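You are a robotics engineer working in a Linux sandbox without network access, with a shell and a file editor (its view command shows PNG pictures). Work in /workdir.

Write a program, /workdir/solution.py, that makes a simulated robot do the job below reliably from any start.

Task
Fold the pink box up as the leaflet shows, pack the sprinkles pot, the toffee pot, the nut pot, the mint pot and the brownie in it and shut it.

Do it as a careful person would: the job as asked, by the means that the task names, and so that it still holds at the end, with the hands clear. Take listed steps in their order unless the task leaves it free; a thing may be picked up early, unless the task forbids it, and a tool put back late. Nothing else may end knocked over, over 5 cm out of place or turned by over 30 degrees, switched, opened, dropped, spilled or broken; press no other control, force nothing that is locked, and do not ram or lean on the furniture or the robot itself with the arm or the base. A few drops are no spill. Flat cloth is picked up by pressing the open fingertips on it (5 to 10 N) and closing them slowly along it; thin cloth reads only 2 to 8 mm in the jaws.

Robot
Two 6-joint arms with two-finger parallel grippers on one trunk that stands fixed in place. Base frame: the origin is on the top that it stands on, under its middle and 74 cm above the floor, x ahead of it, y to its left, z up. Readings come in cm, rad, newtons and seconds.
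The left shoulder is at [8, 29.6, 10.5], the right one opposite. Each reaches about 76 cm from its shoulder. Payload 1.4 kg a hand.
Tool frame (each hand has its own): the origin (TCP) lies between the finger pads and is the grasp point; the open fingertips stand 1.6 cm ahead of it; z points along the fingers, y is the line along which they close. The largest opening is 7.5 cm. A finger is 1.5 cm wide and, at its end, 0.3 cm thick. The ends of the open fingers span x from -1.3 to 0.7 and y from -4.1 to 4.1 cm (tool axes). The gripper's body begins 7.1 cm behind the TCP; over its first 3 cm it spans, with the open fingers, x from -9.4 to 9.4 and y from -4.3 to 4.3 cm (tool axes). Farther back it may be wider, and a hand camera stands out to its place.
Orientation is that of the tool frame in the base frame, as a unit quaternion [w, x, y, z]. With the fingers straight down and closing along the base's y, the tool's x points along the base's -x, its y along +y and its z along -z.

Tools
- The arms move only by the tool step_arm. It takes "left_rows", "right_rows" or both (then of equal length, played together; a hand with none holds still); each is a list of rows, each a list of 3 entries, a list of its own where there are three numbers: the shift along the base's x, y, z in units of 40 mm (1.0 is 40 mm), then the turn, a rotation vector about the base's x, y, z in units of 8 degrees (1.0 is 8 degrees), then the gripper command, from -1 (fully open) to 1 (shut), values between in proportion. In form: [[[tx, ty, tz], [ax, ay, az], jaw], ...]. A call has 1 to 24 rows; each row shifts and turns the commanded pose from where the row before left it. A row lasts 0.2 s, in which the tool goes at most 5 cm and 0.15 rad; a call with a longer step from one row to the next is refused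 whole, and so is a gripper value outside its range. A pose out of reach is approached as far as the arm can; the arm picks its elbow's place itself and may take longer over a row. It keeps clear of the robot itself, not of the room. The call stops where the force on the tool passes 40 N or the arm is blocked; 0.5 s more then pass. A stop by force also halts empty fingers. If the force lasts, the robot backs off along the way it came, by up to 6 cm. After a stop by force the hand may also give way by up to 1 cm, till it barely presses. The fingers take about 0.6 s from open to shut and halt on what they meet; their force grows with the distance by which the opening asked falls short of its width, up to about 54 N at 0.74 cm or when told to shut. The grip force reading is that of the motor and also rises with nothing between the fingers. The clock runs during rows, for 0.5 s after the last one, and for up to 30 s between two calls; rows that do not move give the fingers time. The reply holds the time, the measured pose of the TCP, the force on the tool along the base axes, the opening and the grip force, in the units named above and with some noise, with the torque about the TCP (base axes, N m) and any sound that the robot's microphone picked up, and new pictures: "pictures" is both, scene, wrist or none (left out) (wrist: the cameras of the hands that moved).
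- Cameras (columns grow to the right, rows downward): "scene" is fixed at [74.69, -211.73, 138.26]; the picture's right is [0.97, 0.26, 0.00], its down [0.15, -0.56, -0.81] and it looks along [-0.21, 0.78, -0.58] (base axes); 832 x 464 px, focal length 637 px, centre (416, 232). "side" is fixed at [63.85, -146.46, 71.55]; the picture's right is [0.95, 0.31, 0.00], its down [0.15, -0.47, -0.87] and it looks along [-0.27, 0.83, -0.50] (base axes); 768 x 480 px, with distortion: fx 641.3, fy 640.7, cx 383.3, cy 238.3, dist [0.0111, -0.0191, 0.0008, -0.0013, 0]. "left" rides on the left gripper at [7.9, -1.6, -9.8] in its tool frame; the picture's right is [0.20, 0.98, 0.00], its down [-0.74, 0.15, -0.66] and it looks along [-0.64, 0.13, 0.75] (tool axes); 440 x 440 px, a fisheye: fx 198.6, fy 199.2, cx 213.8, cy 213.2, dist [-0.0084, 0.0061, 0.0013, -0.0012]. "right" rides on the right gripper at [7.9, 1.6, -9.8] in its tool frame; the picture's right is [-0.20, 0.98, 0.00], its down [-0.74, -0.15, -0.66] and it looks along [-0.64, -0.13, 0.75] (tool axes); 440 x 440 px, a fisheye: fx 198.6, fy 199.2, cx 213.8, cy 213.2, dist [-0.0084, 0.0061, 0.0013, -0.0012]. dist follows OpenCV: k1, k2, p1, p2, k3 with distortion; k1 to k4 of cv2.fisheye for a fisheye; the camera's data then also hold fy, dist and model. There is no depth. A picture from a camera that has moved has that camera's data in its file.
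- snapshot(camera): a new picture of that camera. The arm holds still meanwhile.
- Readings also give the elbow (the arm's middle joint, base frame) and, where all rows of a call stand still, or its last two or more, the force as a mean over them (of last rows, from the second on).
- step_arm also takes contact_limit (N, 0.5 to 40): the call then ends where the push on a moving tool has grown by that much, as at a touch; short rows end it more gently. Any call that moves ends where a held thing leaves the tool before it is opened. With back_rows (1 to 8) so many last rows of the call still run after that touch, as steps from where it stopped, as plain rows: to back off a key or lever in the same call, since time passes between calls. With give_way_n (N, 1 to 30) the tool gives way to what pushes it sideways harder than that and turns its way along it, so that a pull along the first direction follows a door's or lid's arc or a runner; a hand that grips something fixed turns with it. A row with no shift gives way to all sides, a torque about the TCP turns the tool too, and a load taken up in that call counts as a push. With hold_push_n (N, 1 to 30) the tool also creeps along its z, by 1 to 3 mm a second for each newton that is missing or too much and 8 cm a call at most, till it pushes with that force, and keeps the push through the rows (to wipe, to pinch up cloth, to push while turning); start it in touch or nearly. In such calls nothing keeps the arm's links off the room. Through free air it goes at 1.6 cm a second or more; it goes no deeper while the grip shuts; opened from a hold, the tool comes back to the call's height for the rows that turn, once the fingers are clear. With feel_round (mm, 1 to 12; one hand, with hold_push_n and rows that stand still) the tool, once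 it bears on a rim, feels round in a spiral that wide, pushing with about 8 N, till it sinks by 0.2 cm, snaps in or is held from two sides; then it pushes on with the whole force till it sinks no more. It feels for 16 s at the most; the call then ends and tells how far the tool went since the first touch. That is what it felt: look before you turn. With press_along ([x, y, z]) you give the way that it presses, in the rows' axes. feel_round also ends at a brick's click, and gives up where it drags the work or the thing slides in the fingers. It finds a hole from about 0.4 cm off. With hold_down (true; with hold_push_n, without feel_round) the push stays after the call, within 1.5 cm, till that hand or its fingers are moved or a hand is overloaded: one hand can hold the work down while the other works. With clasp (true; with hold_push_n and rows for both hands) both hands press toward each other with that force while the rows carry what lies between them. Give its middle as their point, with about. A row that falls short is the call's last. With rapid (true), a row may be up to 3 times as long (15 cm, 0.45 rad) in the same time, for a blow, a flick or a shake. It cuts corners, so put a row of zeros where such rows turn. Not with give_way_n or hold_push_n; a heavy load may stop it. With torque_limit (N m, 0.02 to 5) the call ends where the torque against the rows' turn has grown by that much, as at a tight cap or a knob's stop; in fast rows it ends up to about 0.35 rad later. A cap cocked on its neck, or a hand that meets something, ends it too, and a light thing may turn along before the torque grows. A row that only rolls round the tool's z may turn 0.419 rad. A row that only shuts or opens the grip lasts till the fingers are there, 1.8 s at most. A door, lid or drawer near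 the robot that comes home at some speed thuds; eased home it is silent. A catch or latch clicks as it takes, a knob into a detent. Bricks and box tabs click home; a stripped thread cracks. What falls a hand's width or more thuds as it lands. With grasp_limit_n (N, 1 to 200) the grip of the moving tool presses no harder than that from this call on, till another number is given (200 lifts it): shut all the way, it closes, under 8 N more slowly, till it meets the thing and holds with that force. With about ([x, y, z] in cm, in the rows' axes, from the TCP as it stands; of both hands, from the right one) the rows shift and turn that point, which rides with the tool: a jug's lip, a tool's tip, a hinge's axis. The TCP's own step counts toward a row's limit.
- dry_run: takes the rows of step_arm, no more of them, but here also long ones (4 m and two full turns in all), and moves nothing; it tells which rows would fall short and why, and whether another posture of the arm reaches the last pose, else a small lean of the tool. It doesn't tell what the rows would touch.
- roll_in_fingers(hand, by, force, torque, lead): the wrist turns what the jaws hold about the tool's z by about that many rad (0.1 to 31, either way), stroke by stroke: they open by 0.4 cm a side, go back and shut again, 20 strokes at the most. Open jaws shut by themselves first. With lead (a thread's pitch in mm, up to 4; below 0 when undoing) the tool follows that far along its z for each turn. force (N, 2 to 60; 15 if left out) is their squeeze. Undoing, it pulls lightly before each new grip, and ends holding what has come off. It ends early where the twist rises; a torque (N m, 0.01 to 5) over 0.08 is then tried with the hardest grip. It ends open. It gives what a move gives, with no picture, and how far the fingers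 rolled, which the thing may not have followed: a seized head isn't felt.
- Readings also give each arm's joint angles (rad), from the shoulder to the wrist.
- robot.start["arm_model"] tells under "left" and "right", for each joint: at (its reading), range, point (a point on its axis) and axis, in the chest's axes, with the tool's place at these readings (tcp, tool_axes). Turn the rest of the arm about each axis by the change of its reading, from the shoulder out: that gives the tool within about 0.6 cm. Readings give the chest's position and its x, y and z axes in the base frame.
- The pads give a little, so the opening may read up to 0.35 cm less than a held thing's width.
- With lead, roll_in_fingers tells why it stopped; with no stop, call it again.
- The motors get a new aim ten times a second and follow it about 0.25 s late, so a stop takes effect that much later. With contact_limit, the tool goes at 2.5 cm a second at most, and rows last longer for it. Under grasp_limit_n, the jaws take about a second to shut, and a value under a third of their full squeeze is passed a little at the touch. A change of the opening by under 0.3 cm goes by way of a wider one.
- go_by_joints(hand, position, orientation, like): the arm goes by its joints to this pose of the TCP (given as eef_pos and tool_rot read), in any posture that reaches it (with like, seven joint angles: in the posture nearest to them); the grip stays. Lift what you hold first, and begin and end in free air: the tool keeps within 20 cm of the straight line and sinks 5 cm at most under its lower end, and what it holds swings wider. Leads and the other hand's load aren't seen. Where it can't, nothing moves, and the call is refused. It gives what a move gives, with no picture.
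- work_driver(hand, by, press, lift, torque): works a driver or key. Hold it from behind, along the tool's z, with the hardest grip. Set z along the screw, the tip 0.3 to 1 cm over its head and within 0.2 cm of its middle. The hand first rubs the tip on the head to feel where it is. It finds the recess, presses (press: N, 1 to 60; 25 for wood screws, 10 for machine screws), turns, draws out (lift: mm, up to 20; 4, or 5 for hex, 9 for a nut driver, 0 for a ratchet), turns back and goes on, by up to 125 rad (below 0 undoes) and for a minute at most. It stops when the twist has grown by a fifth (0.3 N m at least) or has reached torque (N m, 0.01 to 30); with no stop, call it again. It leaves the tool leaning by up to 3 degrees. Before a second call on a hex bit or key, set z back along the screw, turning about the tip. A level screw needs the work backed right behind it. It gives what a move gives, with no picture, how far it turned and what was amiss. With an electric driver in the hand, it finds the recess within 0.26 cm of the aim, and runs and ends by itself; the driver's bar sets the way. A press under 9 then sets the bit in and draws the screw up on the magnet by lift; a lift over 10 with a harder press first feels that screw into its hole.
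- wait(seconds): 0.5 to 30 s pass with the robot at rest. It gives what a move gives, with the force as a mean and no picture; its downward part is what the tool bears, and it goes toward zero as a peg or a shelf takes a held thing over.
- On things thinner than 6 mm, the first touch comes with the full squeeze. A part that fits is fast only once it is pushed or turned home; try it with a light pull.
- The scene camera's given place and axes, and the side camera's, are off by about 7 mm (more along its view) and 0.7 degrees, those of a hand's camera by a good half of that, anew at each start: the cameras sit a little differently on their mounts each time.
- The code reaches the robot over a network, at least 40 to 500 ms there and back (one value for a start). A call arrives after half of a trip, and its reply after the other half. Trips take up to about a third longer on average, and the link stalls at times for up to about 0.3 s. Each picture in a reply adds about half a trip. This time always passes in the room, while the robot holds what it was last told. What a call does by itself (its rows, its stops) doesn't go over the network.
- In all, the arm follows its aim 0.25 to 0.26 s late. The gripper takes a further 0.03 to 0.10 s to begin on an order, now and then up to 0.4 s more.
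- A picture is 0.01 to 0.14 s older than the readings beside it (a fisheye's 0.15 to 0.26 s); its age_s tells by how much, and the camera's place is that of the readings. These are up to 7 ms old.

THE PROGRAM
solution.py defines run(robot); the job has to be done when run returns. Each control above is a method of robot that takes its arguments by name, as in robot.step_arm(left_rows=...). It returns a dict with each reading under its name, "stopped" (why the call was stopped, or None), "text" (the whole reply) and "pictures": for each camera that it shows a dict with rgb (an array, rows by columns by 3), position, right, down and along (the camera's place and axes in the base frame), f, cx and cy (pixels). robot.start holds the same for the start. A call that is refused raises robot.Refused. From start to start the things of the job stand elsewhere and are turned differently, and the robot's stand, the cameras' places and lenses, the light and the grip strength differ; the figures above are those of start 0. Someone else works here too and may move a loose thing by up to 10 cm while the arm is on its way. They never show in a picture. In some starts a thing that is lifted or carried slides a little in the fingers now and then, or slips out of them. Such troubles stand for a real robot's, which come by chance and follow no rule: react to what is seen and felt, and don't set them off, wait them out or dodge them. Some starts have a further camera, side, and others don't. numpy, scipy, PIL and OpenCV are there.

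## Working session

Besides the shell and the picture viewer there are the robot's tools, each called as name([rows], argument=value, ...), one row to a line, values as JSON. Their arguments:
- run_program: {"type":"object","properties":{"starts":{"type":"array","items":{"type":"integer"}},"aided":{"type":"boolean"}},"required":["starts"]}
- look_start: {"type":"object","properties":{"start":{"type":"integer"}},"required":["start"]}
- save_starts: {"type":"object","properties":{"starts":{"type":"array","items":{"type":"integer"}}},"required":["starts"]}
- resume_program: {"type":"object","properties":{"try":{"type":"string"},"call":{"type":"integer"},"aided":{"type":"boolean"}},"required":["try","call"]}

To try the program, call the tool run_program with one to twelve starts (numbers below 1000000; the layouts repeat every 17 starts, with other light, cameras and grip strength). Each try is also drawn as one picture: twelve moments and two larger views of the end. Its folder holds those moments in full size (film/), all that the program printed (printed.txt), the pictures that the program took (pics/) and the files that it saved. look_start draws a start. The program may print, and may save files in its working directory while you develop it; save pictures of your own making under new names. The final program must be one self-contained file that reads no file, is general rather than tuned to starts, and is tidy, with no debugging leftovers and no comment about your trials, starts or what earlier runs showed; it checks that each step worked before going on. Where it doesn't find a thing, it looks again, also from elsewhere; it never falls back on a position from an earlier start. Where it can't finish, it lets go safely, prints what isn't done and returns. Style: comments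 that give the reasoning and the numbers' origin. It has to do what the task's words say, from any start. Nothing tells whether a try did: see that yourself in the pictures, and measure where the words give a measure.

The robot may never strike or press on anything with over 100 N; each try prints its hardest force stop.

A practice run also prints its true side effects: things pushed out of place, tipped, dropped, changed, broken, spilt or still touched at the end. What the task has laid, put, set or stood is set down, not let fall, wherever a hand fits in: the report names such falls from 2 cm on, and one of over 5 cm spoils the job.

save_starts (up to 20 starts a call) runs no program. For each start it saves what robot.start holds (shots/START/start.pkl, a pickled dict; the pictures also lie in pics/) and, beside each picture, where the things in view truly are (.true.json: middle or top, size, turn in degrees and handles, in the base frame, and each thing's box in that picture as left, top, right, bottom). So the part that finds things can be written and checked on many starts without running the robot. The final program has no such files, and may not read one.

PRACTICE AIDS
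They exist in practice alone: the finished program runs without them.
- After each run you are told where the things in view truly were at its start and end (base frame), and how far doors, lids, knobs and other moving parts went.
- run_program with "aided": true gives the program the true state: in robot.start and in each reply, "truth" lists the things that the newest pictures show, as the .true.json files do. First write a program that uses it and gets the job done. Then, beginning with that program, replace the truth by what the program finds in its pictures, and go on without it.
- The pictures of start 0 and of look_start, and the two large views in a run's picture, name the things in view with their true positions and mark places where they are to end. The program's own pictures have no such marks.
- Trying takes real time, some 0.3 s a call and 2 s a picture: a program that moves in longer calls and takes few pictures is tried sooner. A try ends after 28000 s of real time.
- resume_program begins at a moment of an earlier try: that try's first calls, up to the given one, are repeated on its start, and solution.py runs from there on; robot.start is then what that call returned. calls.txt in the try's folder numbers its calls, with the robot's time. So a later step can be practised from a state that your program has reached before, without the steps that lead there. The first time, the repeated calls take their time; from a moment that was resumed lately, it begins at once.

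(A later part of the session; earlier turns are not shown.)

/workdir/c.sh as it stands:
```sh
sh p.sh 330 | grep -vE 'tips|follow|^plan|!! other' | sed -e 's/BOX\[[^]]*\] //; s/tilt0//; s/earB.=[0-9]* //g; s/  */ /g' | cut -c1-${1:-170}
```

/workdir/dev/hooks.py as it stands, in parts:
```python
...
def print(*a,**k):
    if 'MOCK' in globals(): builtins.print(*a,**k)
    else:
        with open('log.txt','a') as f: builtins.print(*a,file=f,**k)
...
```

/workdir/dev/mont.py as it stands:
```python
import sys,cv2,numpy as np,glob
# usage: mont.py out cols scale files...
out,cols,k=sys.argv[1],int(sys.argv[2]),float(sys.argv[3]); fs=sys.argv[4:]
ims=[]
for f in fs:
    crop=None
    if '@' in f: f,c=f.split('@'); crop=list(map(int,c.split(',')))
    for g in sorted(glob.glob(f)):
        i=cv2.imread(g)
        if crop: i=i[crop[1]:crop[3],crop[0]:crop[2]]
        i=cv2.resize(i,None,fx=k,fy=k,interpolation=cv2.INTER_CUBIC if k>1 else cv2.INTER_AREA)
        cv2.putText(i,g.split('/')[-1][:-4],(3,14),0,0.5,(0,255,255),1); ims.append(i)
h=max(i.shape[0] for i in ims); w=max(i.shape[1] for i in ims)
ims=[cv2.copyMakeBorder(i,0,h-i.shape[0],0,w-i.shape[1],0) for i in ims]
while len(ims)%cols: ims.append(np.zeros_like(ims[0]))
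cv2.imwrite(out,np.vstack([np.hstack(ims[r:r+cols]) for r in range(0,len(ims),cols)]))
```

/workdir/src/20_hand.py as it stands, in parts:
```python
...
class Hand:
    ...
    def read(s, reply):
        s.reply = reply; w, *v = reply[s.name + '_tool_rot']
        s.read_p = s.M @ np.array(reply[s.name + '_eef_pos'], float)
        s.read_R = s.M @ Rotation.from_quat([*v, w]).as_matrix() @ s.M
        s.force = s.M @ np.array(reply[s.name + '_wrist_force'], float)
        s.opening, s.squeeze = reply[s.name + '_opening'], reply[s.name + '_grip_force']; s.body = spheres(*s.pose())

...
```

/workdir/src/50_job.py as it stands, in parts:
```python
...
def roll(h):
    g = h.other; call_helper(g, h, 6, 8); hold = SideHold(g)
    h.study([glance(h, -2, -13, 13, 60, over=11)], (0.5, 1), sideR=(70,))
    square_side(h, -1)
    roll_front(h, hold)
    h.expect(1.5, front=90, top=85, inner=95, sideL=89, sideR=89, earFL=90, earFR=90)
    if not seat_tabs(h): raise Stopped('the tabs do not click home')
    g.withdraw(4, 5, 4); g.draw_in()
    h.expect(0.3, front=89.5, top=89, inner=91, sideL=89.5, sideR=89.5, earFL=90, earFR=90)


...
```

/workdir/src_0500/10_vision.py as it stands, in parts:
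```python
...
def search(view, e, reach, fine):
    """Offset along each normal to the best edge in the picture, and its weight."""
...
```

```bash
cd /workdir && for s in 34 37 38 40 41 42 43 44 45 46 47; do echo "--- $s"; sed -n '/saved far/,/saved edges/p' runs/076_start$s/log.txt | python3 -c "
import sys,re
L=sys.stdin.read().split('\n'); out=[]
for i,l in enumerate(L):
    if 'peek' in l and 'flatten' in L[i-1]:
        o=re.search(r'o=([\d.]+)/',L[i-1]).group(1); g=re.search(r'g=([\d.]+)',L[i-1]).group(1)
        f=next(x for x in L[i:] if ' fit ' in x); n,est=re.search(r'(flap|wing.)=(\d+)~',f).groups()
        pk=re.search(n+r'=(\d+)',l); t=re.search(n+r'=(\d+)',f.split('T:')[1])
        out.append(f'{n} o={o} g={g} peak={pk and pk.group(1)} est={est} true={t and t.group(1)}')
print(' | '.join(out))"; done; sed -n '/saved close/,$p' runs/076_start40/log.txt | grep -vE 'tips|^plan|!! other' | sed -e 's/tilt0//; s/earB.=[0-9]* //g; s/earF.=[0-9]* //g; s/  */ /g; s/front=90 //; s/inner=[0-9]* //' | cut -c1-190 | sed -n '18,42p'
```

```text
--- 34
flap o=1.83 g=0.1 peak=165 est=96 true=90 | wingL o=1.87 g=0.1 peak=158 est=95 true=86 | wingR o=1.9 g=0.0 peak=166 est=100 true=92
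--- 37
flap o=1.91 g=0.0 peak=156 est=88 true=83 | wingL o=1.91 g=0.0 peak=164 est=90 true=89 | wingR o=1.82 g=0.0 peak=165 est=91 true=90
--- 38
flap o=1.95 g=0.1 peak=161 est=91 true=85 | wingL o=1.94 g=0.1 peak=162 est=98 true=88 | wingR o=1.91 g=0.2 peak=163 est=94 true=89
--- 40
flap o=1.86 g=0.0 peak=161 est=88 true=82 | wingL o=1.82 g=0.1 peak=164 est=91 true=85 | wingR o=1.85 g=0.1 peak=164 est=94 true=88
--- 41
flap o=1.87 g=0.0 peak=161 est=97 true=90 | wingL o=1.88 g=0.0 peak=163 est=102 true=90 | wingR o=1.9 g=0.1 peak=165 est=97 true=93
--- 42
flap o=1.85 g=0.1 peak=160 est=88 true=84 | wingL o=1.88 g=0.0 peak=157 est=87 true=84 | wingR o=1.98 g=0.1 peak=156 est=92 true=84
--- 43
flap o=1.91 g=0.0 peak=158 est=87 true=82 | wingL o=1.89 g=0.1 peak=165 est=89 true=89 | wingR o=1.84 g=0.1 peak=165 est=89 true=88
--- 44
flap o=1.89 g=0.1 peak=164 est=93 true=88 | wingL o=2.0 g=1.2 peak=141 est=82 true=77 | wingL o=1.9 g=0.0 peak=165 est=88 true=90 | wingR o=1.79 g=0.1 peak=165 est=98 true=91
--- 45
flap o=1.9 g=0.2 peak=156 est=87 true=83 | wingL o=1.82 g=0.1 peak=164 est=90 true=89 | wingR o=1.8 g=0.0 peak=164 est=91 true=88
--- 46
flap o=1.98 g=0.0 peak=157 est=88 true=84 | wingL o=1.92 g=0.1 peak=161 est=93 true=90 | wingR o=1.87 g=0.2 peak=164 est=99 true=92
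--- 47
flap o=1.87 g=0.0 peak=163 est=92 true=87 | wingL o=1.88 g=0.1 peak=165 est=100 true=91 | wingR o=1.8 g=0.0 peak=165 est=97 true=91
#648l shut:1476 t=1250 box[-5.09 33.3 3.94] err[-0.11 0.3 -0.39] r[ 0.9 0.6 -0.1] F[ 0. 2. -1.] o=0.01/0.00 g=37.7 
#649l shut:1476 t=1251 box[-4.9 32.89 4.39] err[-0.03 0.2 -0.34] r[0.7 0.6 0.1] F[-2. 2. 0.] o=0.01/0.00 g=38.4 
#650l shut:1476 t=1252 box[-5.3 30.44 2.7 ] err[-0.09 0.24 -0.39] r[ 0.7 0.1 -0.6] F[1. 2. 1.] o=0.01/0.00 g=38.5 
#652l shut:1477 t=1261 box[-3.02 6.16 15.09] err[-0.09 -0.09 0.75] r[-1.5 -0.4 -0.5] F[-1. 6. 0.] o=0.01/0.00 g=39.5 
#653 peek BOX[33.0,-36.7,0.2] 33 flap=82 lid=25 top=85 wingL=85 wingR=88
#654r shut:1478 t=1262 box[-0.28 -8.82 4.81] err[-0.09 0.38 0.44] r[ 0.5 0.6 -0.5] F[-0. 3. 0.] o=1.5/1.50 g=0.0 
#655r shut:1479 t=1263 box[-0.13 -9.02 5.93] err[0.18 0.16 0.21] r[-0.1 0. -0.1] F[ 0. 0. -1.] o=1.5/1.50 g=0.1 
#656r shut:1479 t=1264 box[-0.41 -9.41 6.5 ] err[ 0.17 -0.2 0.43] r[-1. 0.3 -0.7] F[ 0. 2. -2.] o=1.51/1.50 g=0.6 
#657r shut:1479 t=1266 box[-0.33 -9.62 6.14] err[ 0.23 -0.54 0.29] r[-2.2 0.4 -0.3] F[-1. 1. -1.] o=1.53/1.50 g=0.5 
#658r shut:1479 t=1267 box[-0.31 -9.64 6.06] err[ 0.31 -0.82 0.16] r[-3.1 -0.1 0.3] F[-0. 3. -1.] o=1.53/1.50 g=0.9 
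#659 peek BOX[33.1,-37.0,0.2] 32 flap=82 lid=24 top=84 wingL=85 wingR=88
#660l shut:1480 t=1268 box[-2.96 4.54 14.15] err[-0.02 -0.14 0.77] r[-1.4 -0.4 -0.6] F[-1. 6. -0.] o=0.01/0.00 g=38.4 
#661l shut:1480 t=1269 box[-2.92 3.18 13.71] err[ 0.01 -0.25 1.23] r[-2.4 -0.2 -0.2] F[-3. 9. 3.] o=0.01/0.00 g=38.0 
#662l shut:1481 t=1271 box[-2.75 1.44 14.33] err[ 0.3 -1.46 4.61] r[-8.9 -1.8 -0.1] F[-1. 10. 12.] o=0.01/0.00 g=38.6 
#663l shut:1481 t=1273 box[-2.58 0.22 14.11] err[ 0.76 -3.43 8.38] r[-17.4 -4.4 0.1] F[-2. 13. 19.] o=0.01/0.00 g=38.2 
#664l shut:1481 t=1275 box[-2.35 -0.94 13.21] err[ 1.44 -6.15 11.94] r[-25.4 -7. 0.3] F[-3. 17. 26.] o=0.01/0.00 g=38.5 
FAILED shut was stopped: the card does not give
#665 peek BOX[33.6,-37.6,2.5] 31 tilt15 flap=90 lid=40 top=84 wingL=85 wingR=78
#666l get_clear:1493 t=1277 box[-2.49 -1.71 16.27] err[-0.14 -0.78 3.07] r[-5.5 -0.8 -0.5] F[-3. 11. 7.] o=1.01/1.05 g=0.0 
#667l get_clear:1495 t=1279 box[-2.52 1.01 25.17] err[ 0.09 -0.1 0.86] r[-2. -0.2 0.2] F[-2. 5. -1.] o=1.08/1.05 g=0.1 
#668r get_clear:1493 t=1280 box[-0.19 -9.21 6.46] err[0.12 0.42 0.41] r[ 0.9 0.2 -0.1] F[-0. -0. -0.] o=2.78/2.83 g=0.0 
#669r get_clear:1495 t=1282 box[ -1.49 -10.05 16.22] err[-0.07 0.36 0.3 ] r[ 0.7 1.1 -0.4] F[ 1. -3. 1.] o=2.78/2.83 g=0.0 
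#671l get_clear:1496 t=1288 box[-11.27 44.94 17.98] err[-0.01 -0.32 0.05] r[-0.4 0. -0.8] F[ 1. -2. 1.] o=7.46/7.50 g=0.2 
#672r shut_lid:1610 t=1291 box[ 0.18 0.4 13.46] err[0.19 0.39 0.46] r[0.7 0.1 0.2] F[ 2. -2. 1.] o=7.48/7.50 g=0.0 
#675r shut_lid:1610 t=1300 box[ 0.21 0.45 13.43] err[0.22 0.44 0.44] r[ 0.4 -0.1 0.4] F[-1. 1. -1.] o=7.48/7.50 g=0.1 
```

```bash
cd /workdir && ls runs/076_start40/pics | tail -22 | tr '\n' ' '; ls runs/076_start40/; grep -E 'peek|fit' runs/076_start40/log.txt | tail -12 | cut -c1-260
```

```text
692_left.json 692_left.png 694_left.json 694_left.png 696_left.json 696_left.png 699_right.json 699_right.png 706_side.json 706_side.png 712_side.json 712_side.png 718_side.json 718_side.png 724_side.json 724_side.png 732_right.json 732_right.png 735_right.json 735_right.png 736_scene.json 736_scene.png calls.txt
film
film.png
fit004.jpg
fit006.jpg
fit008.jpg
fit010.jpg
fit012.jpg
fit014.jpg
fit016.jpg
fit107.jpg
fit119.jpg
fit133.jpg
fit146.jpg
fit161.jpg
fit175.jpg
fit189.jpg
fit199.jpg
fit208.jpg
fit220.jpg
fit231.jpg
fit240.jpg
fit249.jpg
fit265.jpg
fit276.jpg
fit285.jpg
fit291.jpg
fit394.jpg
fit404.jpg
fit418.jpg
fit433.jpg
fit455.jpg
fit471.jpg
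fit487.jpg
fit508.jpg
fit529.jpg
fit535.jpg
fit612.jpg
fit624.jpg
fit629.jpg
fit638.jpg
fit641.jpg
fit676.jpg
log.txt
moves.pkl
pics
printed.txt
solution.py
state_close.pkl
state_ears.pkl
state_edges.pkl
state_far.pkl
state_packed.pkl
state_parked.pkl
state_roll.pkl
state_sides.pkl
state_tray.pkl
#535    fit r 16/22+68/214 19/22+136/232 A=1.5 box[ 50.1 -64.8] 45.8  | T: BOX[51.1,-64.5,0.2] 46 tilt0 earBL=92 earBR=91 earFL=90 earFR=90 front=90 inner=94 sideL=89 sideR=89 top=85
#612    fit r 19/20+101/232 16/22+112/209 A=1.6 box[ 50.2 -64.5] 47.2  | T: BOX[50.9,-64.6,0.2] 47 tilt0 earBL=92 earBR=93 earFL=90 earFR=90 front=90 inner=94 sideL=89 sideR=92 top=85
#624    fit r 27/32+117/260 63/79+113/258 A=1.5 box[ 31.9 -36.3] 32.5  | T: BOX[32.8,-36.4,0.2] 33 tilt0 back=14 earBL=92 earBR=93 earFL=90 front=90 inner=94 sideL=89 sideR=92 top=85
#629    fit r 51/53+84/216 21/27+133/246 A=1.6 box[ 32.1 -36.2] 33.1  | T: BOX[32.8,-36.4,0.2] 33 tilt0 earBL=92 earBR=93 earFL=90 earFR=90 front=90 inner=94 sideL=89 sideR=92 top=85
#638    fit l 21/25+49/137 34/43+114/251 37/40+95/175 A=1.5 box[32.  36.2] 146.9  | T: BOX[32.8,-36.4,0.2] 33 tilt0 back=14 earBL=92 earBR=93 flap=82 lid=-2 sideL=89 sideR=92 wingL=85 wingR=88
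#641    fit r 1/2+51/91 A=1.3 box[ 32.4 -36.3] 32.9  | T: BOX[32.8,-36.4,0.2] 33 tilt0 earFL=90 earFR=90 flap=82 front=90 inner=94 lid=-2 sideL=89 top=85 wingR=88
#647    peek BOX[33.0,-36.7,0.2] 33 tilt0 earFL=90 earFR=90 flap=82 front=90 inner=96 lid=-2 sideR=91 top=85 wingR=88
#653    peek BOX[33.0,-36.7,0.2] 33 tilt0 earFL=90 earFR=90 flap=82 front=90 inner=96 lid=25 top=85 wingL=85 wingR=88
#659    peek BOX[33.1,-37.0,0.2] 32 tilt0 earFL=90 earFR=90 flap=82 front=90 inner=96 lid=24 top=84 wingL=85 wingR=88
#665    peek BOX[33.6,-37.6,2.5] 31 tilt15 earFL=91 earFR=91 flap=90 front=90 inner=96 lid=40 top=84 wingL=85 wingR=78
#676    fit r 3/5+60/182 0/7+64/162 A=1.2 box[ 32.4 -36.5] 29.3 lid=95~2.1 back=89~2.5 | T: BOX[33.1,-36.7,0.2] 29 tilt0 earBL=93 earBR=93 earFL=90 earFR=90 front=90 inner=96 sideL=89 sideR=89 top=83
#677    peek BOX[33.1,-36.7,0.2] 29 tilt0 back=38 earBL=93 earBR=93 earFR=90 front=90 inner=96 sideL=89 sideR=89 top=83
```

```bash
cd /workdir && python3 dev/mont.py /tmp/m.png 3 2.2 'runs/076_start40/pics/712_side.png@200,130,440,380' 'runs/076_start40/pics/724_side.png@200,130,440,380' 'runs/076_start40/pics/732_right.png@100,50,340,300' && python3 dev/mont.py /tmp/m2.png 1 1 'runs/076_start40/fit676.jpg' 'runs/076_start41/fit661.jpg'; cat src/10_vision.py
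```

```text
# ---------------------------------------------------------------- cameras
class Camera:
    """A picture with its lens; R (columns: right, down, along) and p place it."""
    def __init__(s, pic):
        s.rgb = pic['rgb']; s.pic = pic
        s.p = np.array(pic['position'], float)
        u, _, vt = np.linalg.svd(np.stack([pic['right'], pic['down'], pic['along']], 1).astype(float))
        s.R = u @ vt
        s.f = np.array([pic['f'], pic.get('fy', pic['f'])]); s.c = np.array([pic['cx'], pic['cy']])
        s.model = pic.get('model'); s.k = pic.get('dist')
    def lens(s, Q):
        x, y, z = Q[..., 0], Q[..., 1], Q[..., 2]
        if s.model == 'fisheye':
            r = np.hypot(x, y) + 1e-9; t = np.arctan2(r, z); k = s.k; t2 = np.minimum(t * t, 2.0)
            g = t * (1 + t2 * (k[0] + t2 * (k[1] + t2 * (k[2] + t2 * k[3])))) / r
            a, b = x * g, y * g
        else:
            z = np.maximum(z, 1e-3); a, b = x / z, y / z
            if s.model == 'radial':
                k1, k2, p1, p2, k3 = s.k; r2 = np.minimum(a * a + b * b, 1.5); g = 1 + r2 * (k1 + r2 * (k2 + r2 * k3))
                a, b = a * g + 2 * p1 * a * b + p2 * (r2 + 2 * a * a), b * g + p1 * (r2 + 2 * b * b) + 2 * p2 * a * b
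        return np.stack([a, b], -1) * s.f + s.c
    def project(s, P): return s.lens((np.asarray(P, float) - s.p) @ s.R)
    def local_rays(s, uv):
        want = (np.asarray(uv, float) - s.c) / s.f; ab = want.copy()
        for _ in range(6):
            if s.model == 'fisheye':
                t = np.linalg.norm(ab, axis=-1, keepdims=True) + 1e-9
                Q = np.concatenate([ab / t * np.sin(t), np.cos(t)], -1)
            else:
                Q = np.concatenate([ab, np.ones_like(ab[..., :1])], -1)
            ab += want - (s.lens(Q) - s.c) / s.f
        return Q / np.linalg.norm(Q, axis=-1, keepdims=True)
    def rays(s, uv): return s.local_rays(uv) @ s.R.T
    def on_plane(s, uv, z):
        d = s.rays(uv); return s.p + d * ((z - s.p[2]) / d[..., 2:3])
def sample(img, uv):
    uv = np.asarray(uv, np.float32); sh = uv.shape[:-1]; uv = uv.reshape(-1, 2)
    n = len(uv); pad = -n % 256
    m = np.vstack([uv, np.zeros((pad, 2), np.float32)]).reshape(-1, 256, 2)
    out = cv2.remap(img, m[..., 0], m[..., 1], cv2.INTER_LINEAR, borderMode=cv2.BORDER_REPLICATE)
    return out.reshape(n + pad, -1)[:n].reshape(sh + img.shape[2:])
# ---------------------------------------------------------------- the blank
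# Box frame: origin on the table under the middle of the base, +y toward the lid, z up.
CARD = 0.3
def make_panels():
    """name -> (parent, point on the crease, direction from the crease to the free edge, outline)."""
    def both(half): return half + [(-x, y) for x, y in half[::-1]]
    P = {'base': (None, None, None, both([(8.65, -9.15), (8.65, 9.15)])),
         'front': ('base', (0, -9.15), (0, -1), both([(8.65, -14.27), (8.65, -9.15)])),
         'top': ('front', (0, -14.27), (0, -1), both([(8.3, -14.94), (8.35, -14.27)])),
         'inner': ('top', (0, -14.94), (0, -1), both([(3.05, -19.8), (3.1, -20.1), (6.3, -20.1), (6.35, -19.8), (8.05, -19.8), (8.3, -14.94)])),
         'back': ('base', (0, 9.15), (0, 1), both([(8.65, 9.15), (8.65, 14.28)])),
         'lid': ('back', (0, 14.28), (0, 1), both([(8.25, 14.28), (8.25, 31.6)])),
         'flap': ('lid', (0, 31.6), (0, 1), both([(7.75, 31.6), (7.0, 35.8)]))}
    for s, n in ((-1, 'L'), (1, 'R')):
        def m(points): return [(s * x, y) for x, y in points]
        P['side' + n] = ('base', (s * 8.65, 0), (s, 0), m([(8.65, -8.8), (13.8, -8.8), (13.8, 8.8), (8.65, 8.8)]))
        for e, w in ((-1, 'earF'), (1, 'earB')):
            P[w + n] = ('side' + n, (0, e * 8.8), (0, e), m([(9.05, e * 8.8), (13.6, e * 8.8), (13.6, e * 12.75), (12.65, e * 14.72), (9.05, e * 14.72)]))
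        P['wing' + n] = ('lid', (s * 8.25, 0), (s, 0), m([(8.25, 14.85), (9.0, 15.0), (10.0, 15.65), (10.8, 16.5), (11.8, 18.0), (12.6, 19.6), (12.6, 29.3), (8.25, 31.0)]))
    return P
PANELS = make_panels()
NAMES = list(PANELS)
CREASES = NAMES[1:]
SLOTS = [[(s * 2.92, -8.73), (s * 6.53, -8.73), (s * 6.53, -8.28), (s * 2.92, -8.28)] for s in (-1, 1)]
GRID, CORNER = 20, np.array([-15.0, -21.0])
def make_map():
    ids = np.full((58 * GRID, 30 * GRID), -1, np.int16)
    for i, poly in [(i, PANELS[n][3]) for i, n in enumerate(NAMES)] + [(-1, q) for q in SLOTS]:
        cv2.fillPoly(ids, [np.round((np.array(poly) - CORNER) * GRID).astype(np.int32)], i)
    return ids
ID_MAP = make_map()
def panel_at(xy):
    ij = np.round(np.clip((np.asarray(xy) - CORNER) * GRID, 0, np.array(ID_MAP.shape[::-1]) - 1)).astype(int)
    return ID_MAP[ij[..., 1], ij[..., 0]]
def make_edges(step=0.45):
    """Points along every outline: panel, place, outward normal, kind (0 cut, 1 crease, 2 slit)."""
    out = []
    for i, poly, hole in [(i, PANELS[n][3], False) for i, n in enumerate(NAMES)] + [(0, q, True) for q in SLOTS]:
        poly = np.array(poly, float); nxt = np.roll(poly, -1, 0)
        turn = np.sign(np.sum(poly[:, 0] * nxt[:, 1] - poly[:, 1] * nxt[:, 0])) * (-1 if hole else 1)
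        for a, b in zip(poly, nxt):
            L = np.linalg.norm(b - a)
            if L < 0.4: continue
            n = turn * np.array([b[1] - a[1], a[0] - b[0]]) / L; k = max(1, int(L / step))
            for t in (np.arange(k) + 0.5) / k:
                q = a + (b - a) * t; j = panel_at(q + 0.1 * n)
                if j >= 0:
                    if PANELS[NAMES[j]][0] == NAMES[i] and 'top' not in (NAMES[i], NAMES[j]): out.append([i, *q, *n, 1])
                else: out.append([i, *q, *n, 0])
    out = np.array(out)
    return out[:, 0].astype(int), out[:, 1:3], out[:, 3:5], out[:, 5].astype(int)
E_PANEL, E_XY, E_NORMAL, E_KIND = make_edges()
FACE_XY = np.mgrid[-14:15:1.0, -20:36:1.0].reshape(2, -1).T + 0.01
FACE_XY = FACE_XY[panel_at(FACE_XY) >= 0]
def card_points(angles, names=NAMES):
    """Points along the card's edges and all over its faces, in the box frame."""
    Rs, ts = placements(angles); k = np.r_[E_PANEL, panel_at(FACE_XY)]
    P = np.einsum('nij,nj->ni', Rs[k], np.column_stack([np.vstack([E_XY, FACE_XY]), np.full(len(k), CARD / 2)])) + ts[k]
    return P[np.isin(k, [NAMES.index(n) for n in names])]
def axis_of(name):
    _, at, out, _ = PANELS[name]
    return np.array([*at, CARD / 2]), np.array([out[1], -out[0], 0.0])
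def placements(angles):
    """Rotation and shift of each panel (flat place -> box frame) for these crease angles in degrees."""
    Rs, ts = [np.eye(3)], [np.zeros(3)]
    for name in NAMES[1:]:
        k = NAMES.index(PANELS[name][0]); at, ax = axis_of(name); H = rot(ax, angles.get(name, 0.0))
        Rs.append(Rs[k] @ H); ts.append(Rs[k] @ (at - H @ at) + ts[k])
    return np.array(Rs), np.array(ts)
def first_hit(Rs, ts, eye, d):
    """Distance along the rays d to the nearest card face, and its panel (-1: none)."""
    o = np.einsum('kji,kj->ki', Rs, eye - ts); dl = np.einsum('kji,nj->kni', Rs, d)
    dz = np.where(np.abs(dl[..., 2]) < 1e-6, 1e-6, dl[..., 2]); best = np.full(dz.shape, np.inf)
    for face in (0.0, CARD / 2, CARD):
        t = (face - o[:, 2:3]) / dz
        hit = (t > 0) & (panel_at(o[:, None, :2] + t[..., None] * dl[..., :2]) == np.arange(len(Rs))[:, None])
        best = np.where(hit, np.minimum(best, t), best)
    t = best.min(0)
    return t, np.where(np.isfinite(t), best.argmin(0), -1)
def descendants(name):
    out = [name]
    for n in NAMES:
        if PANELS[n][0] in out: out.append(n)
    return [NAMES.index(n) for n in out]
class View(Camera):
    def __init__(s, pic):
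        super().__init__(pic)
        im = s.rgb.astype(np.float32); h, w = im.shape[:2]
        s.light = cv2.GaussianBlur(im.mean(2), (0, 0), 0.7)
        s.pink = cv2.GaussianBlur(im[..., 0] + im[..., 2] - 2 * im[..., 1], (0, 0), 0.8)
        # Colour ratios do not change with the light's strength.
        r, g, b = np.moveaxis(np.log(cv2.GaussianBlur(im, (0, 0), 1.2) + 6), 2, 0)
        s.rose, s.yellow = r + b - 2 * g, r + g - 2 * b
        s.open = np.zeros((h, w), np.uint8)
        if s.model == 'fisheye': cv2.circle(s.open, tuple(np.round(s.c).astype(int)), 214, 1, -1)
        else: s.open[:] = 1
        s.open[:2] = s.open[-2:] = 0; s.open[:, :2] = s.open[:, -2:] = 0
        s.open = s.open.astype(np.float32)
    def block(s, polygons):
        for poly in polygons: cv2.fillPoly(s.open, [np.round(poly).astype(np.int32)], 0)
def edge_points(view, R, p, angles):
    """The model's edges as the camera (R, p in the box frame) would see them."""
    Rs, ts = placements(angles); Rk, tk = Rs[E_PANEL], ts[E_PANEL]
    eye = np.einsum('nji,nj->ni', Rk, p - tk); above = eye[:, 2] > CARD / 2
    # Where a cut along the flutes shows, the pink ends at the far face of the card; a cut across them is not pink.
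    facing = (np.sum((eye[:, :2] - E_XY) * E_NORMAL, 1) > 0) & (E_KIND == 0) & (np.abs(E_NORMAL[:, 0]) < 0.7)
    flat = np.column_stack([E_XY, np.where(above ^ facing, CARD, 0.0)])
    P = np.einsum('nij,nj->ni', Rk, flat) + tk
    along = np.einsum('nij,nj->ni', Rk[:, :, :2], E_NORMAL[:, ::-1] * [-1, 1])
    mid = np.einsum('nij,nj->ni', Rk, np.column_stack([E_XY - 0.3 * E_NORMAL, np.full(len(P), CARD / 2)])) + tk
    uv = view.lens((P - p) @ R); tang = view.lens((P + 0.1 * along - p) @ R) - uv
    size = np.linalg.norm(tang, axis=1) + 1e-9
    n = tang[:, ::-1] * [-1, 1] / size[:, None]
    n *= np.where(np.sum(n * (view.lens((mid - p) @ R) - uv), 1) > 0, -1, 1)[:, None]
    dist = np.linalg.norm(P - p, axis=1)
    seen = (sample(view.open, uv) > 0.99) & (((P - p) @ R)[:, 2] > 0.2 * dist) & (size > 0.12)
    k = np.flatnonzero(seen)
    near, who = first_hit(Rs, ts, p, view.local_rays(uv[k] - 1.0 * n[k]) @ R.T)
    far, behind = first_hit(Rs, ts, p, view.local_rays(uv[k] + 1.5 * n[k]) @ R.T)
    ok = (who == E_PANEL[k]) & ((E_KIND[k] == 1) | (far > dist[k] + 0.2))
    k, behind = k[ok], behind[ok]
    return dict(k=k, P=P[k], uv=uv[k], n=n[k], behind=behind, Rs=Rs, ts=ts, dist=dist[k])
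def search(view, e, reach, fine):
    """Offset along each normal to the best edge in the picture, and its weight."""
    step = 0.5 if reach < 6 else 1.0; s = np.arange(-reach - 3, reach + 3 + 1e-6, step); m = int(round(3 / step))
    uv = e['uv'][:, None] + s[None, :, None] * e['n'][:, None]
    pink, light, free = sample(view.pink, uv), sample(view.light, uv), sample(view.open, uv)
    def at(a, d): d = int(round(d / step)); return a[:, m + d:a.shape[1] - m + d]
    free = np.minimum(at(free, -2), at(free, 2)) > 0.99
    inside = at(light, -2) + 8
    kind = E_KIND[e['k']]; cut = (kind == 0) & (e['behind'] < 0)
    score = np.zeros_like(inside)
    score[cut] = ((at(pink, -1) - at(pink, 1)) / np.maximum(at(pink, -3), 15) * (at(pink, -2) / inside > 0.18) * (at(pink, 3) < 0.7 * at(pink, -3)))[cut] / 0.5
    if fine:
        both = (at(pink, -2) / inside > 0.18) & (at(pink, 2) / (at(light, 2) + 8) > 0.18)
        crease = kind == 1; over = (kind == 0) & ~cut
        score[crease] = ((at(light, -3) + at(light, 3) - 2 * at(light, 0)) / inside * both)[crease] / 0.12
        score[over] = (np.abs(at(light, -1) - at(light, 1)) / inside * both)[over] / 0.08
    score *= free; off = s[m:len(s) - m]
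    i = np.argmax(np.minimum(score, 1.5) * (1 - 0.3 * (off / reach) ** 2) + 0.01 * score, 1); row = np.arange(len(i))
    i = np.clip(i, 1, len(off) - 2)
    for _ in range(3): i = np.clip(i + (score[row, i + 1] > score[row, i]) - (score[row, i - 1] > score[row, i]), 1, len(off) - 2)
    a, b, c = score[row, i - 1], score[row, i], score[row, i + 1]
    good = (b > 0.4) & (b >= a) & (b >= c)
    return off[i] + step * 0.5 * (a - c) / np.minimum(a - 2 * b + c, -1e-6) * good, np.where(good, np.minimum(b, 1), 0) * np.where(cut, 1, 0.6)
def fit_card(view, R, p, cov, angles, reaches):
    """Camera pose in the box frame and crease angles that lay the model on the picture; cov is their spread beforehand."""
    angles = dict(angles); names = CREASES; x = np.zeros(6 + len(names)); prior = np.linalg.inv(cov)
    for reach in reaches:
        e = edge_points(view, R, p, angles)
        if len(e['k']) < 8: return None
        d, w = search(view, e, reach, reach < 6)
        Q = (e['P'] - p) @ R
        G = np.stack([np.sum((view.lens(Q + 0.01 * a) - e['uv']) * e['n'], 1) / 0.01 for a in np.eye(3)], 1) @ R.T
        cols = [np.cross(G, e['P'] - p), -G]
        for n in names:
            k = NAMES.index(n); at, ax = axis_of(n)
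            move = np.cross(e['Rs'][k] @ ax, e['P'] - e['Rs'][k] @ at - e['ts'][k])
            cols.append((np.sum(G * move, 1) * np.isin(E_PANEL[e['k']], descendants(n)))[:, None])
        J = np.hstack(cols); dx = np.zeros(len(x)); noise = max(reach / 8, 0.5)
        for wide in (6, 3, 2, 1.5, 1.2, 1.2):
            W = w / (1 + ((d - J @ dx) / (noise * wide)) ** 2) ** 2 / (2 * noise) ** 2
            A = J.T @ (J * W[:, None]) + prior
            dx = np.linalg.solve(A, J.T @ (W * d) - prior @ x)
        x += dx; R = exp(dx[:3]) @ R; p = p + dx[3:6]
        for n, a in zip(names, dx[6:]): angles[n] = angles.get(n, 0.0) + math.degrees(a)
    res = d - J @ dx; hit = (w > 0) & (np.abs(res) < 1.2)
    # An outline against the table nearly always shows; a crease or an edge against other card often does not.
    plain = (E_KIND[e['k']] == 0) & (e['behind'] < 0)
    score = np.where(plain, np.where(hit, 1.0, -1.0), np.where(hit, 0.6, -0.25)).sum()
    return dict(R=R, p=p, angles=angles, e=e, res=res, hit=hit, plain=plain, score=score, cov=np.linalg.inv(A), x=x)
def hand_outline(opening, view, tool_R, tool_p, grow=0.45):
    """Picture polygons that the hand itself covers."""
    out = []
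    def px(P): return view.project(np.array(P, float) @ tool_R.T + tool_p)
    for s in (-1, 1):
        h = opening / 2; pts = []
        for z, x0, x1, t in ((1.6 + grow, -1.3, 0.7, 0.3), (-1, -2.8, 1.0, 1.2), (-4, -5, 1.4, 2.2), (-7, -6, 1.8, 3.2)):
            pts += [(x, s * y, z) for x in (x0 - grow, x1 + grow) for y in (h - grow, h + t + grow)]
        out.append(cv2.convexHull(px(pts).astype(np.float32))[:, 0])
    out.append(np.array([(110, 285), (335, 275), (335, 350), (300, 440), (170, 440), (110, 345)]) - [214, 213] + view.c)
    return out
APEX = np.array([0.6, 0.15, 1.6])
def find_apex(view, guess):
    """The topmost point of the dark finger near this pixel, or None if the ground behind it is dark too."""
    k = 4; us, vs = np.meshgrid(np.arange(-22, 22, 1 / k), np.arange(-18, 26, 1 / k))
    patch = sample(view.light, np.stack([us, vs], -1) + guess)
    dark = np.percentile(patch[-10 * k:], 12); bright = np.percentile(patch[:8 * k], 40)
    if bright < 1.7 * dark + 10: return None
    n, label, stats, _ = cv2.connectedComponentsWithStats((patch < 0.6 * dark + 0.4 * bright).astype(np.uint8))
    if n < 2: return None
    rows, cols = np.nonzero(label == 1 + np.argmax(stats[1:, 4]))
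    top = rows < rows.min() + 2 * k
    if rows.min() == 0 or np.ptp(cols[top]) > 7 * k or np.ptp(cols[rows < rows.min() + 8 * k]) > 13 * k: return None
    return guess + [us[0, 0] + cols[top].mean() / k, vs[0, 0] + rows.min() / k]
```

View /tmp/m.png

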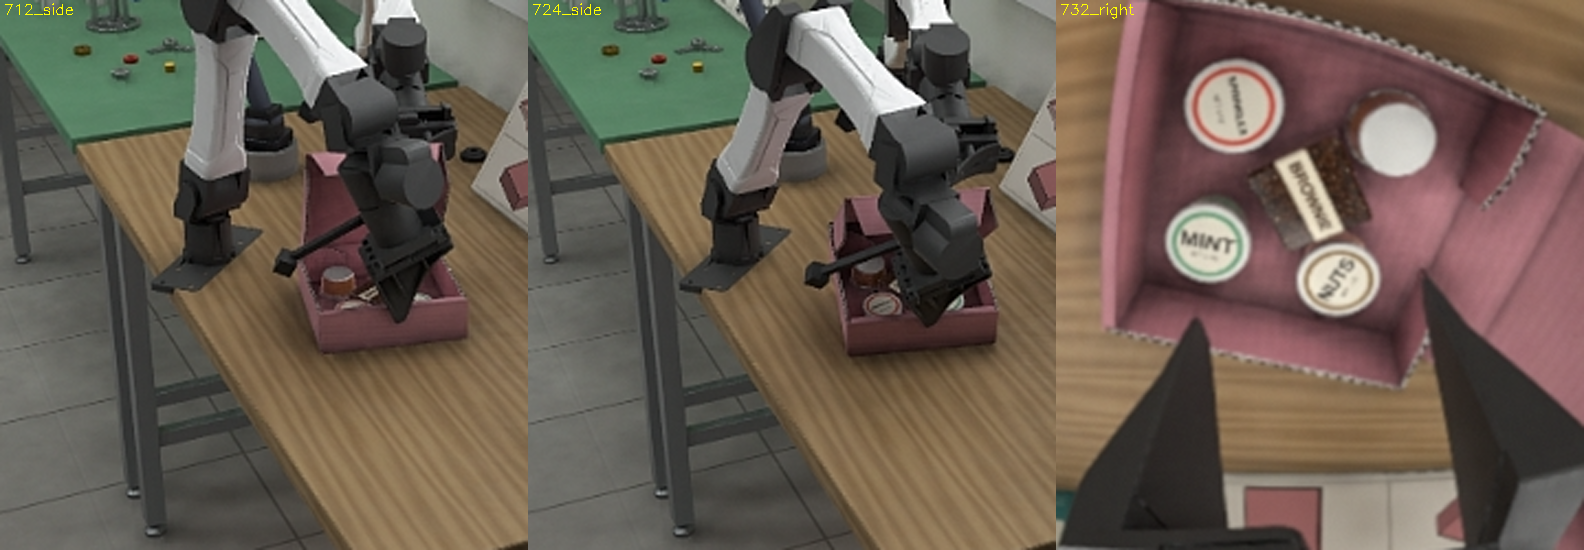

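View /tmp/m2.png

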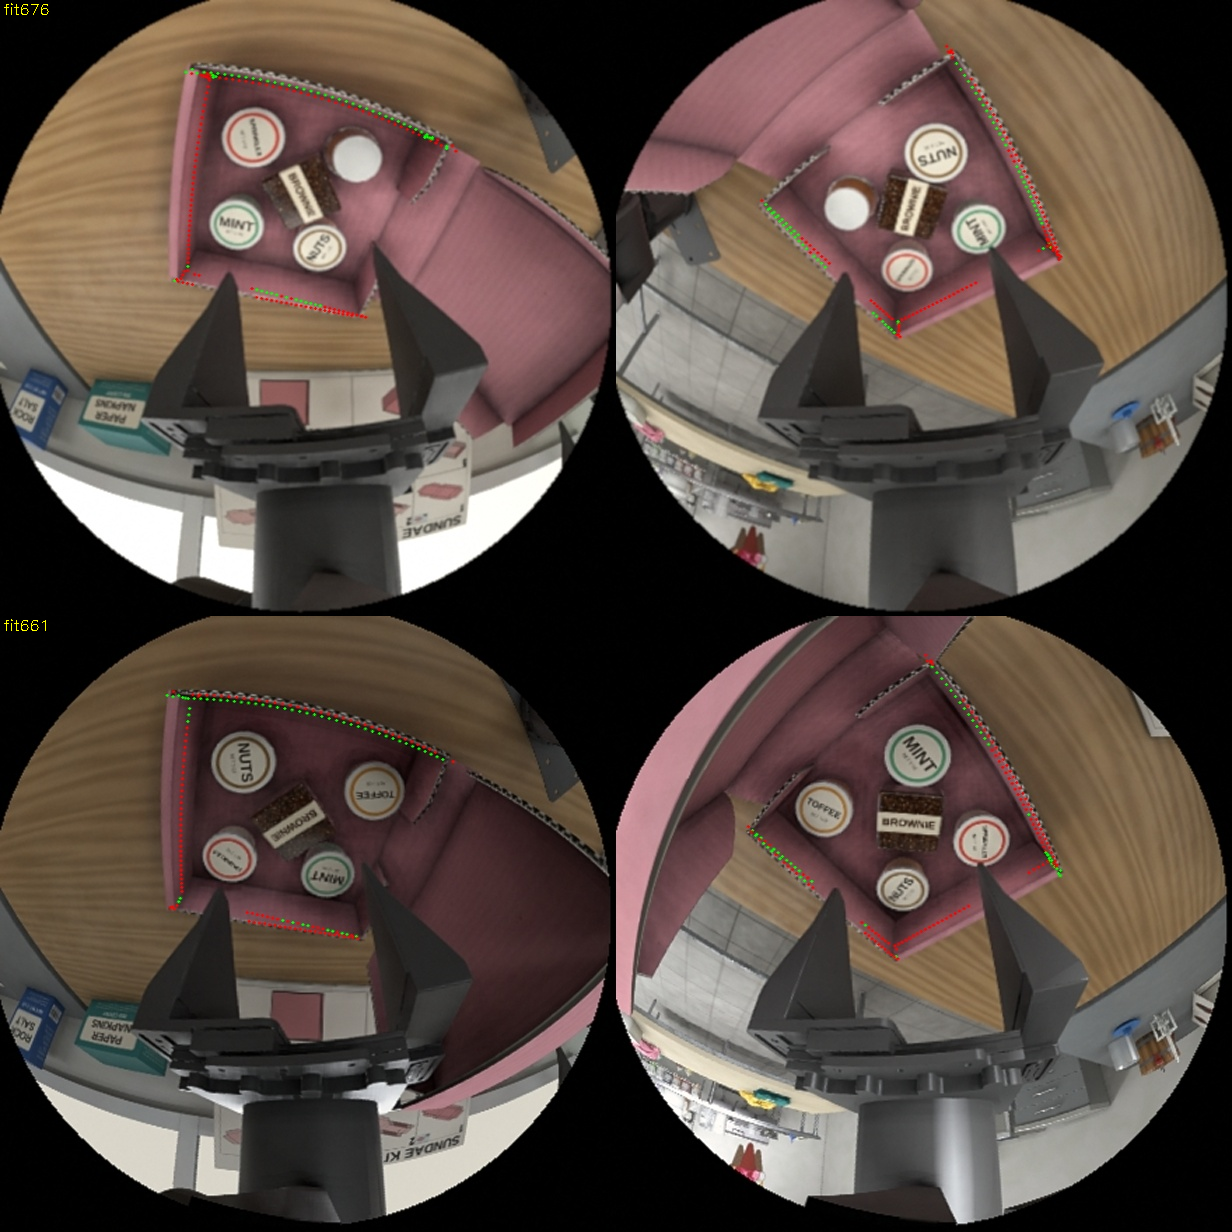

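```bash
cd /workdir && f() { sed -e 's/tilt0//; s/  */ /g; s/ r\[[^]]*\]//' | cut -c1-${1:-200}; }; for s in 40 45; do echo "--- $s"; grep -vE '^plan|tips' runs/076_start$s/log.txt | grep -B9 -A9 'held thing left the tool; the commanded pose is now the measured one$' | grep -v peek | f 230| head -24; done; echo "--- 38";  grep -vE '^plan|tips' runs/076_start38/log.txt | grep -B20 -A4 'has not got' | grep -v peek | f
```

```text
--- 40
#35r move_thing:1332 t=62 box[14.8 33.1 9.1] err[ 0.03 -0.01 -0.03] F[-3. -2. -2.] o=7.53/7.50 g=0.0 
 refind pot(15.5,17.1,-12|0.98) [pot(15.6,17.0,-12|0.96)]
 room 1.0 1.0
#37r move_thing:1336 t=66 box[14.32 32.89 6.19] err[-0.38 -0.12 0.16] F[0. 0. 1.] o=6.77/6.80 g=0.1 
#38r move_thing:1337 t=66 box[14.41 32.94 4.9 ] err[-0.28 -0.07 0.18] F[-0. 1. 1.] o=6.77/6.80 g=0.0 
#39r move_thing:1337 t=67 box[14.67 33.05 3.43] err[-0.3 -0.02 0.18] F[-0. -1. 1.] o=6.77/6.80 g=0.1 
#40r move_thing:1337 t=68 box[14.73 33.02 2.54] err[-0.26 -0. 0.2 ] F[-0. 0. 2.] o=6.77/6.80 g=0.0 
#41r grip:532 t=69 box[14.88 32.95 2.41] err[-0.09 -0.06 0.07] F[ 1. 1. -1.] o=5.02/0.00 g=0.0 
#43r move_thing:1344 t=73 box[16.28 36.32 7.18] err[0. 0. 0.] F[-1. -0. 0.] o=2.46/0.00 g=0.1 stopped in row 5 (right hand): the held thing left the tool; the commanded pose is now the measured one 
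FAILED move_thing was stopped: stopped in row 5 (right hand): the held thing left the tool; the commanded pose is now the measured one
#45r get_clear:1493 t=74 box[16.27 36.34 7.18] err[0.01 0.03 0.01] F[ 1. -1. 0.] o=3.76/3.76 g=0.1 
#46r get_clear:1495 t=76 box[15.91 36.07 17.15] err[0.32 0.2 0.09] F[-2. -3. -1.] o=3.76/3.76 g=0.1 
#47r overhead:752 t=76 box[15.7 35.92 17.06] err[-0.19 -0.13 -0.08] F[2. 2. 1.] o=3.76/3.76 g=0.1 
#48r anchor:484 t=77 box[15.73 35.95 17.07] err[-0.16 -0.1 -0.07] F[3. 1. 2.] o=3.76/3.76 g=0.0 
#49r overhead:752 t=82 box[ -0.31 -24.75 13.83] err[-0.23 0.22 -0.15] F[ 0. -0. -1.] o=7.46/7.50 g=0.1 
#51r overhead:752 t=85 box[ 13.62 -18.74 13.96] err[-0.11 0.23 -0.02] F[-3. 2. -1.] o=7.46/7.50 g=0.0 
#53r overhead:752 t=88 box[15.99 -4.46 14.02] err[ 0.27 -0.14 0.04] F[ 2. -2. 1.] o=7.46/7.50 g=0.2 
#55r overhead:752 t=91 box[12.08 14.65 14.02] err[ 0.21 -0.04 0.03] F[3. 0. 1.] o=7.46/7.50 g=0.0 
--- 45
#80r move_thing:1332 t=127 box[ 3.76 -43.05 9.19] err[-0.1 0.22 0.02] F[-1. 6. -1.] o=7.52/7.50 g=0.0 
 refind pot(88.8,-4.1,-12|0.78) [pot(88.3,-4.0,-12|0.95)]
 room 0.74 0.85
#82r move_thing:1336 t=130 box[ 3.85 -42.91 5.95] err[-0.06 -0.12 0.32] F[-0. 0. 2.] o=6.81/6.80 g=0.1 
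#83r move_thing:1337 t=131 box[ 3.8 -42.66 4.87] err[-0.11 0.13 0.24] F[-0. -0. 1.] o=6.81/6.80 g=0.1 
#84r move_thing:1337 t=132 box[ 3.85 -42.74 3.28] err[-0.18 0.18 0.19] F[-1. -0. 1.] o=6.81/6.80 g=0.1 
#85r move_thing:1337 t=133 box[ 3.86 -42.58 2.11] err[-0.22 0.38 -0.14] F[ 1. -3. 1.] o=6.81/6.80 g=0.0 
#86r grip:532 t=136 box[ 3.99 -42.85 2.28] err[-0.11 0.13 0.01] F[ 1. -3. 1.] o=4.35/0.00 g=12.2 
#87r move_thing:1344 t=139 box[ 13.94 -37.78 6.68] err[0. 0. 0.] F[-0. -2. 2.] o=2.78/0.00 g=0.1 stopped in row 9 (right hand): the held thing left the tool; the commanded pose is now the measured one 
FAILED move_thing was stopped: stopped in row 9 (right hand): the held thing left the tool; the commanded pose is now the measured one
#89r get_clear:1493 t=140 box[ 13.9 -37.78 6.54] err[-0.04 0.02 -0.17] F[ 0. 1. -1.] o=4.09/4.08 g=0.0 
#90r get_clear:1495 t=142 box[ 13.53 -36.05 15.31] err[-0.02 -0.31 -0.41] F[ 2. -4. 1.] o=4.09/4.08 g=0.0 
#91r overhead:752 t=142 box[ 13.51 -36.13 15.26] err[-0.03 -0.07 -0.08] F[-2. 4. -1.] o=4.09/4.08 g=0.1 
#92r anchor:484 t=143 box[ 13.61 -36.16 15.5 ] err[ 0.07 -0.1 0.16] F[-3. 6. -3.] o=4.09/4.08 g=0.0 
#93r overhead:752 t=146 box[ -5.99 -22.81 14. ] err[ 0.08 -0.3 -0.02] F[ 0. -4. 1.] o=7.51/7.50 g=0.0 
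#95r overhead:752 t=149 box[ 8.69 -19.78 14.1 ] err[-0.1 0.2 0.08] F[-1. 2. -2.] o=7.51/7.50 g=0.0 
#97r overhead:752 t=152 box[14.25 -6.44 13.94] err[ 0.02 -0.23 -0.08] F[ 2. -2. 1.] o=7.51/7.50 g=0.0 
#99r overhead:752 t=155 box[15.4 12.99 14.07] err[ 0.37 -0.2 0.05] F[ 3. -2. 1.] o=7.51/7.50 g=0.0 
--- 38
 refind pot(78.8,7.2,7|0.96) [pot(79.3,6.6,-12|0.95), pot(69.2,9.4,-12|0.95), pot(74.4,11.2,-12|0.95)]
 room 0.84 0.85
#566r move_thing:1336 t=1137 box[17.34 1.02 5.72] err[ 0.13 -0.39 0.14] F[0. 0. 0.] o=7.03/7.07 g=0.1 
#567r move_thing:1337 t=1138 box[16.97 1.59 4.46] err[-0.23 0.18 -0.13] F[ 2. -1. 2.] o=7.03/7.07 g=0.0 
#568r move_thing:1337 t=1139 box[17.19 1.37 3.45] err[-0.25 0.14 0.04] F[-0. 1. 2.] o=7.03/7.07 g=0.0 
#569r move_thing:1337 t=1140 box[17.2 1.48 2.34] err[-0.25 0.21 -0.01] F[-0. -0. 2.] o=7.03/7.07 g=0.0 
 !! thing -1.1 right grip:532
#570r grip:532 t=1143 box[17.24 1.34 2.22] err[-0.2 0.05 -0.11] F[-1. -0. 1.] o=4.54/0.00 g=9.1 
#571r move_thing:1344 t=1146 box[ 3.29 -3.36 9.84] err[-0.39 0.35 -0.85] F[-0. -6. 1.] o=4.54/0.00 g=10.0 
#572r move_thing:1344 t=1147 box[ 3.36 -3.46 8.96] err[-0.33 0.25 -0.84] F[ 1. -7. 1.] o=4.54/0.00 g=10.0 
#573r move_thing:1344 t=1148 box[ 3.66 -3.54 4.81] err[-0.35 0.41 -0.72] F[-0. -5. 1.] o=4.54/0.00 g=9.4 
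#574r move_thing:1344 t=1149 box[ 3.67 -3.82 4.34] err[-0.36 0.29 0.23] F[ 0. -3. 12.] o=4.54/0.00 g=9.7 
#575r move_thing:1344 t=1150 box[ 3.4 -3.94 3.86] err[-0.64 0.06 1.6 ] F[-0. 4. 25.] o=4.54/0.00 g=9.0 
#576r move_thing:1344 t=1154 box[17.12 1.75 9.92] err[-0.09 0.34 -0.76] F[ 3. -6. 2.] o=4.54/0.00 g=9.3 
#577r move_thing:1344 t=1155 box[16.94 1.92 8.71] err[-0.27 0.52 -0.79] F[ 3. -5. 0.] o=4.54/0.00 g=9.6 
#578r move_thing:1344 t=1156 box[17.17 1.39 4.41] err[-0.31 0.49 -0.78] F[ 3. -6. -1.] o=4.54/0.00 g=8.5 
#579r move_thing:1344 t=1157 box[17.29 1.3 3.27] err[-0.23 0.38 -0.6 ] F[ 2. -4. -0.] o=4.54/0.00 g=9.5 
#580r move_thing:1344 t=1158 box[17.13 1.26 2.32] err[-0.3 0.23 -0.48] F[ 2. -4. 2.] o=4.54/0.00 g=9.2 
#581r move_thing:1347 t=1159 box[17.21 1.22 2.28] err[-0.22 0.18 -0.5 ] F[ 2. -4. -0.] o=5.62/5.60 g=0.0 
#582r move_thing:1347 t=1161 box[17.53 0.6 9.99] err[ 0.09 -0.43 0.2 ] F[-3. 4. -1.] o=5.62/5.60 g=0.0 
FAILED move_thing was stopped: a pot has not got to its place
#584r get_clear:1493 t=1162 box[17.22 0.8 9.36] err[-0.29 0.19 -0.62] F[ 2. -2. 1.] o=6.93/6.92 g=0.1 
#585r get_clear:1495 t=1164 box[17.89 2.66 18.15] err[ 0.01 -0.23 -0.25] F[-1. 1. -1.] o=6.93/6.92 g=0.1 
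#586r take_stock:1429 t=1167 box[-0.34 -0.06 11.48] err[-0.34 -0.07 -0.51] F[ 0. -3. 0.] o=7.51/7.50 g=0.1 
```

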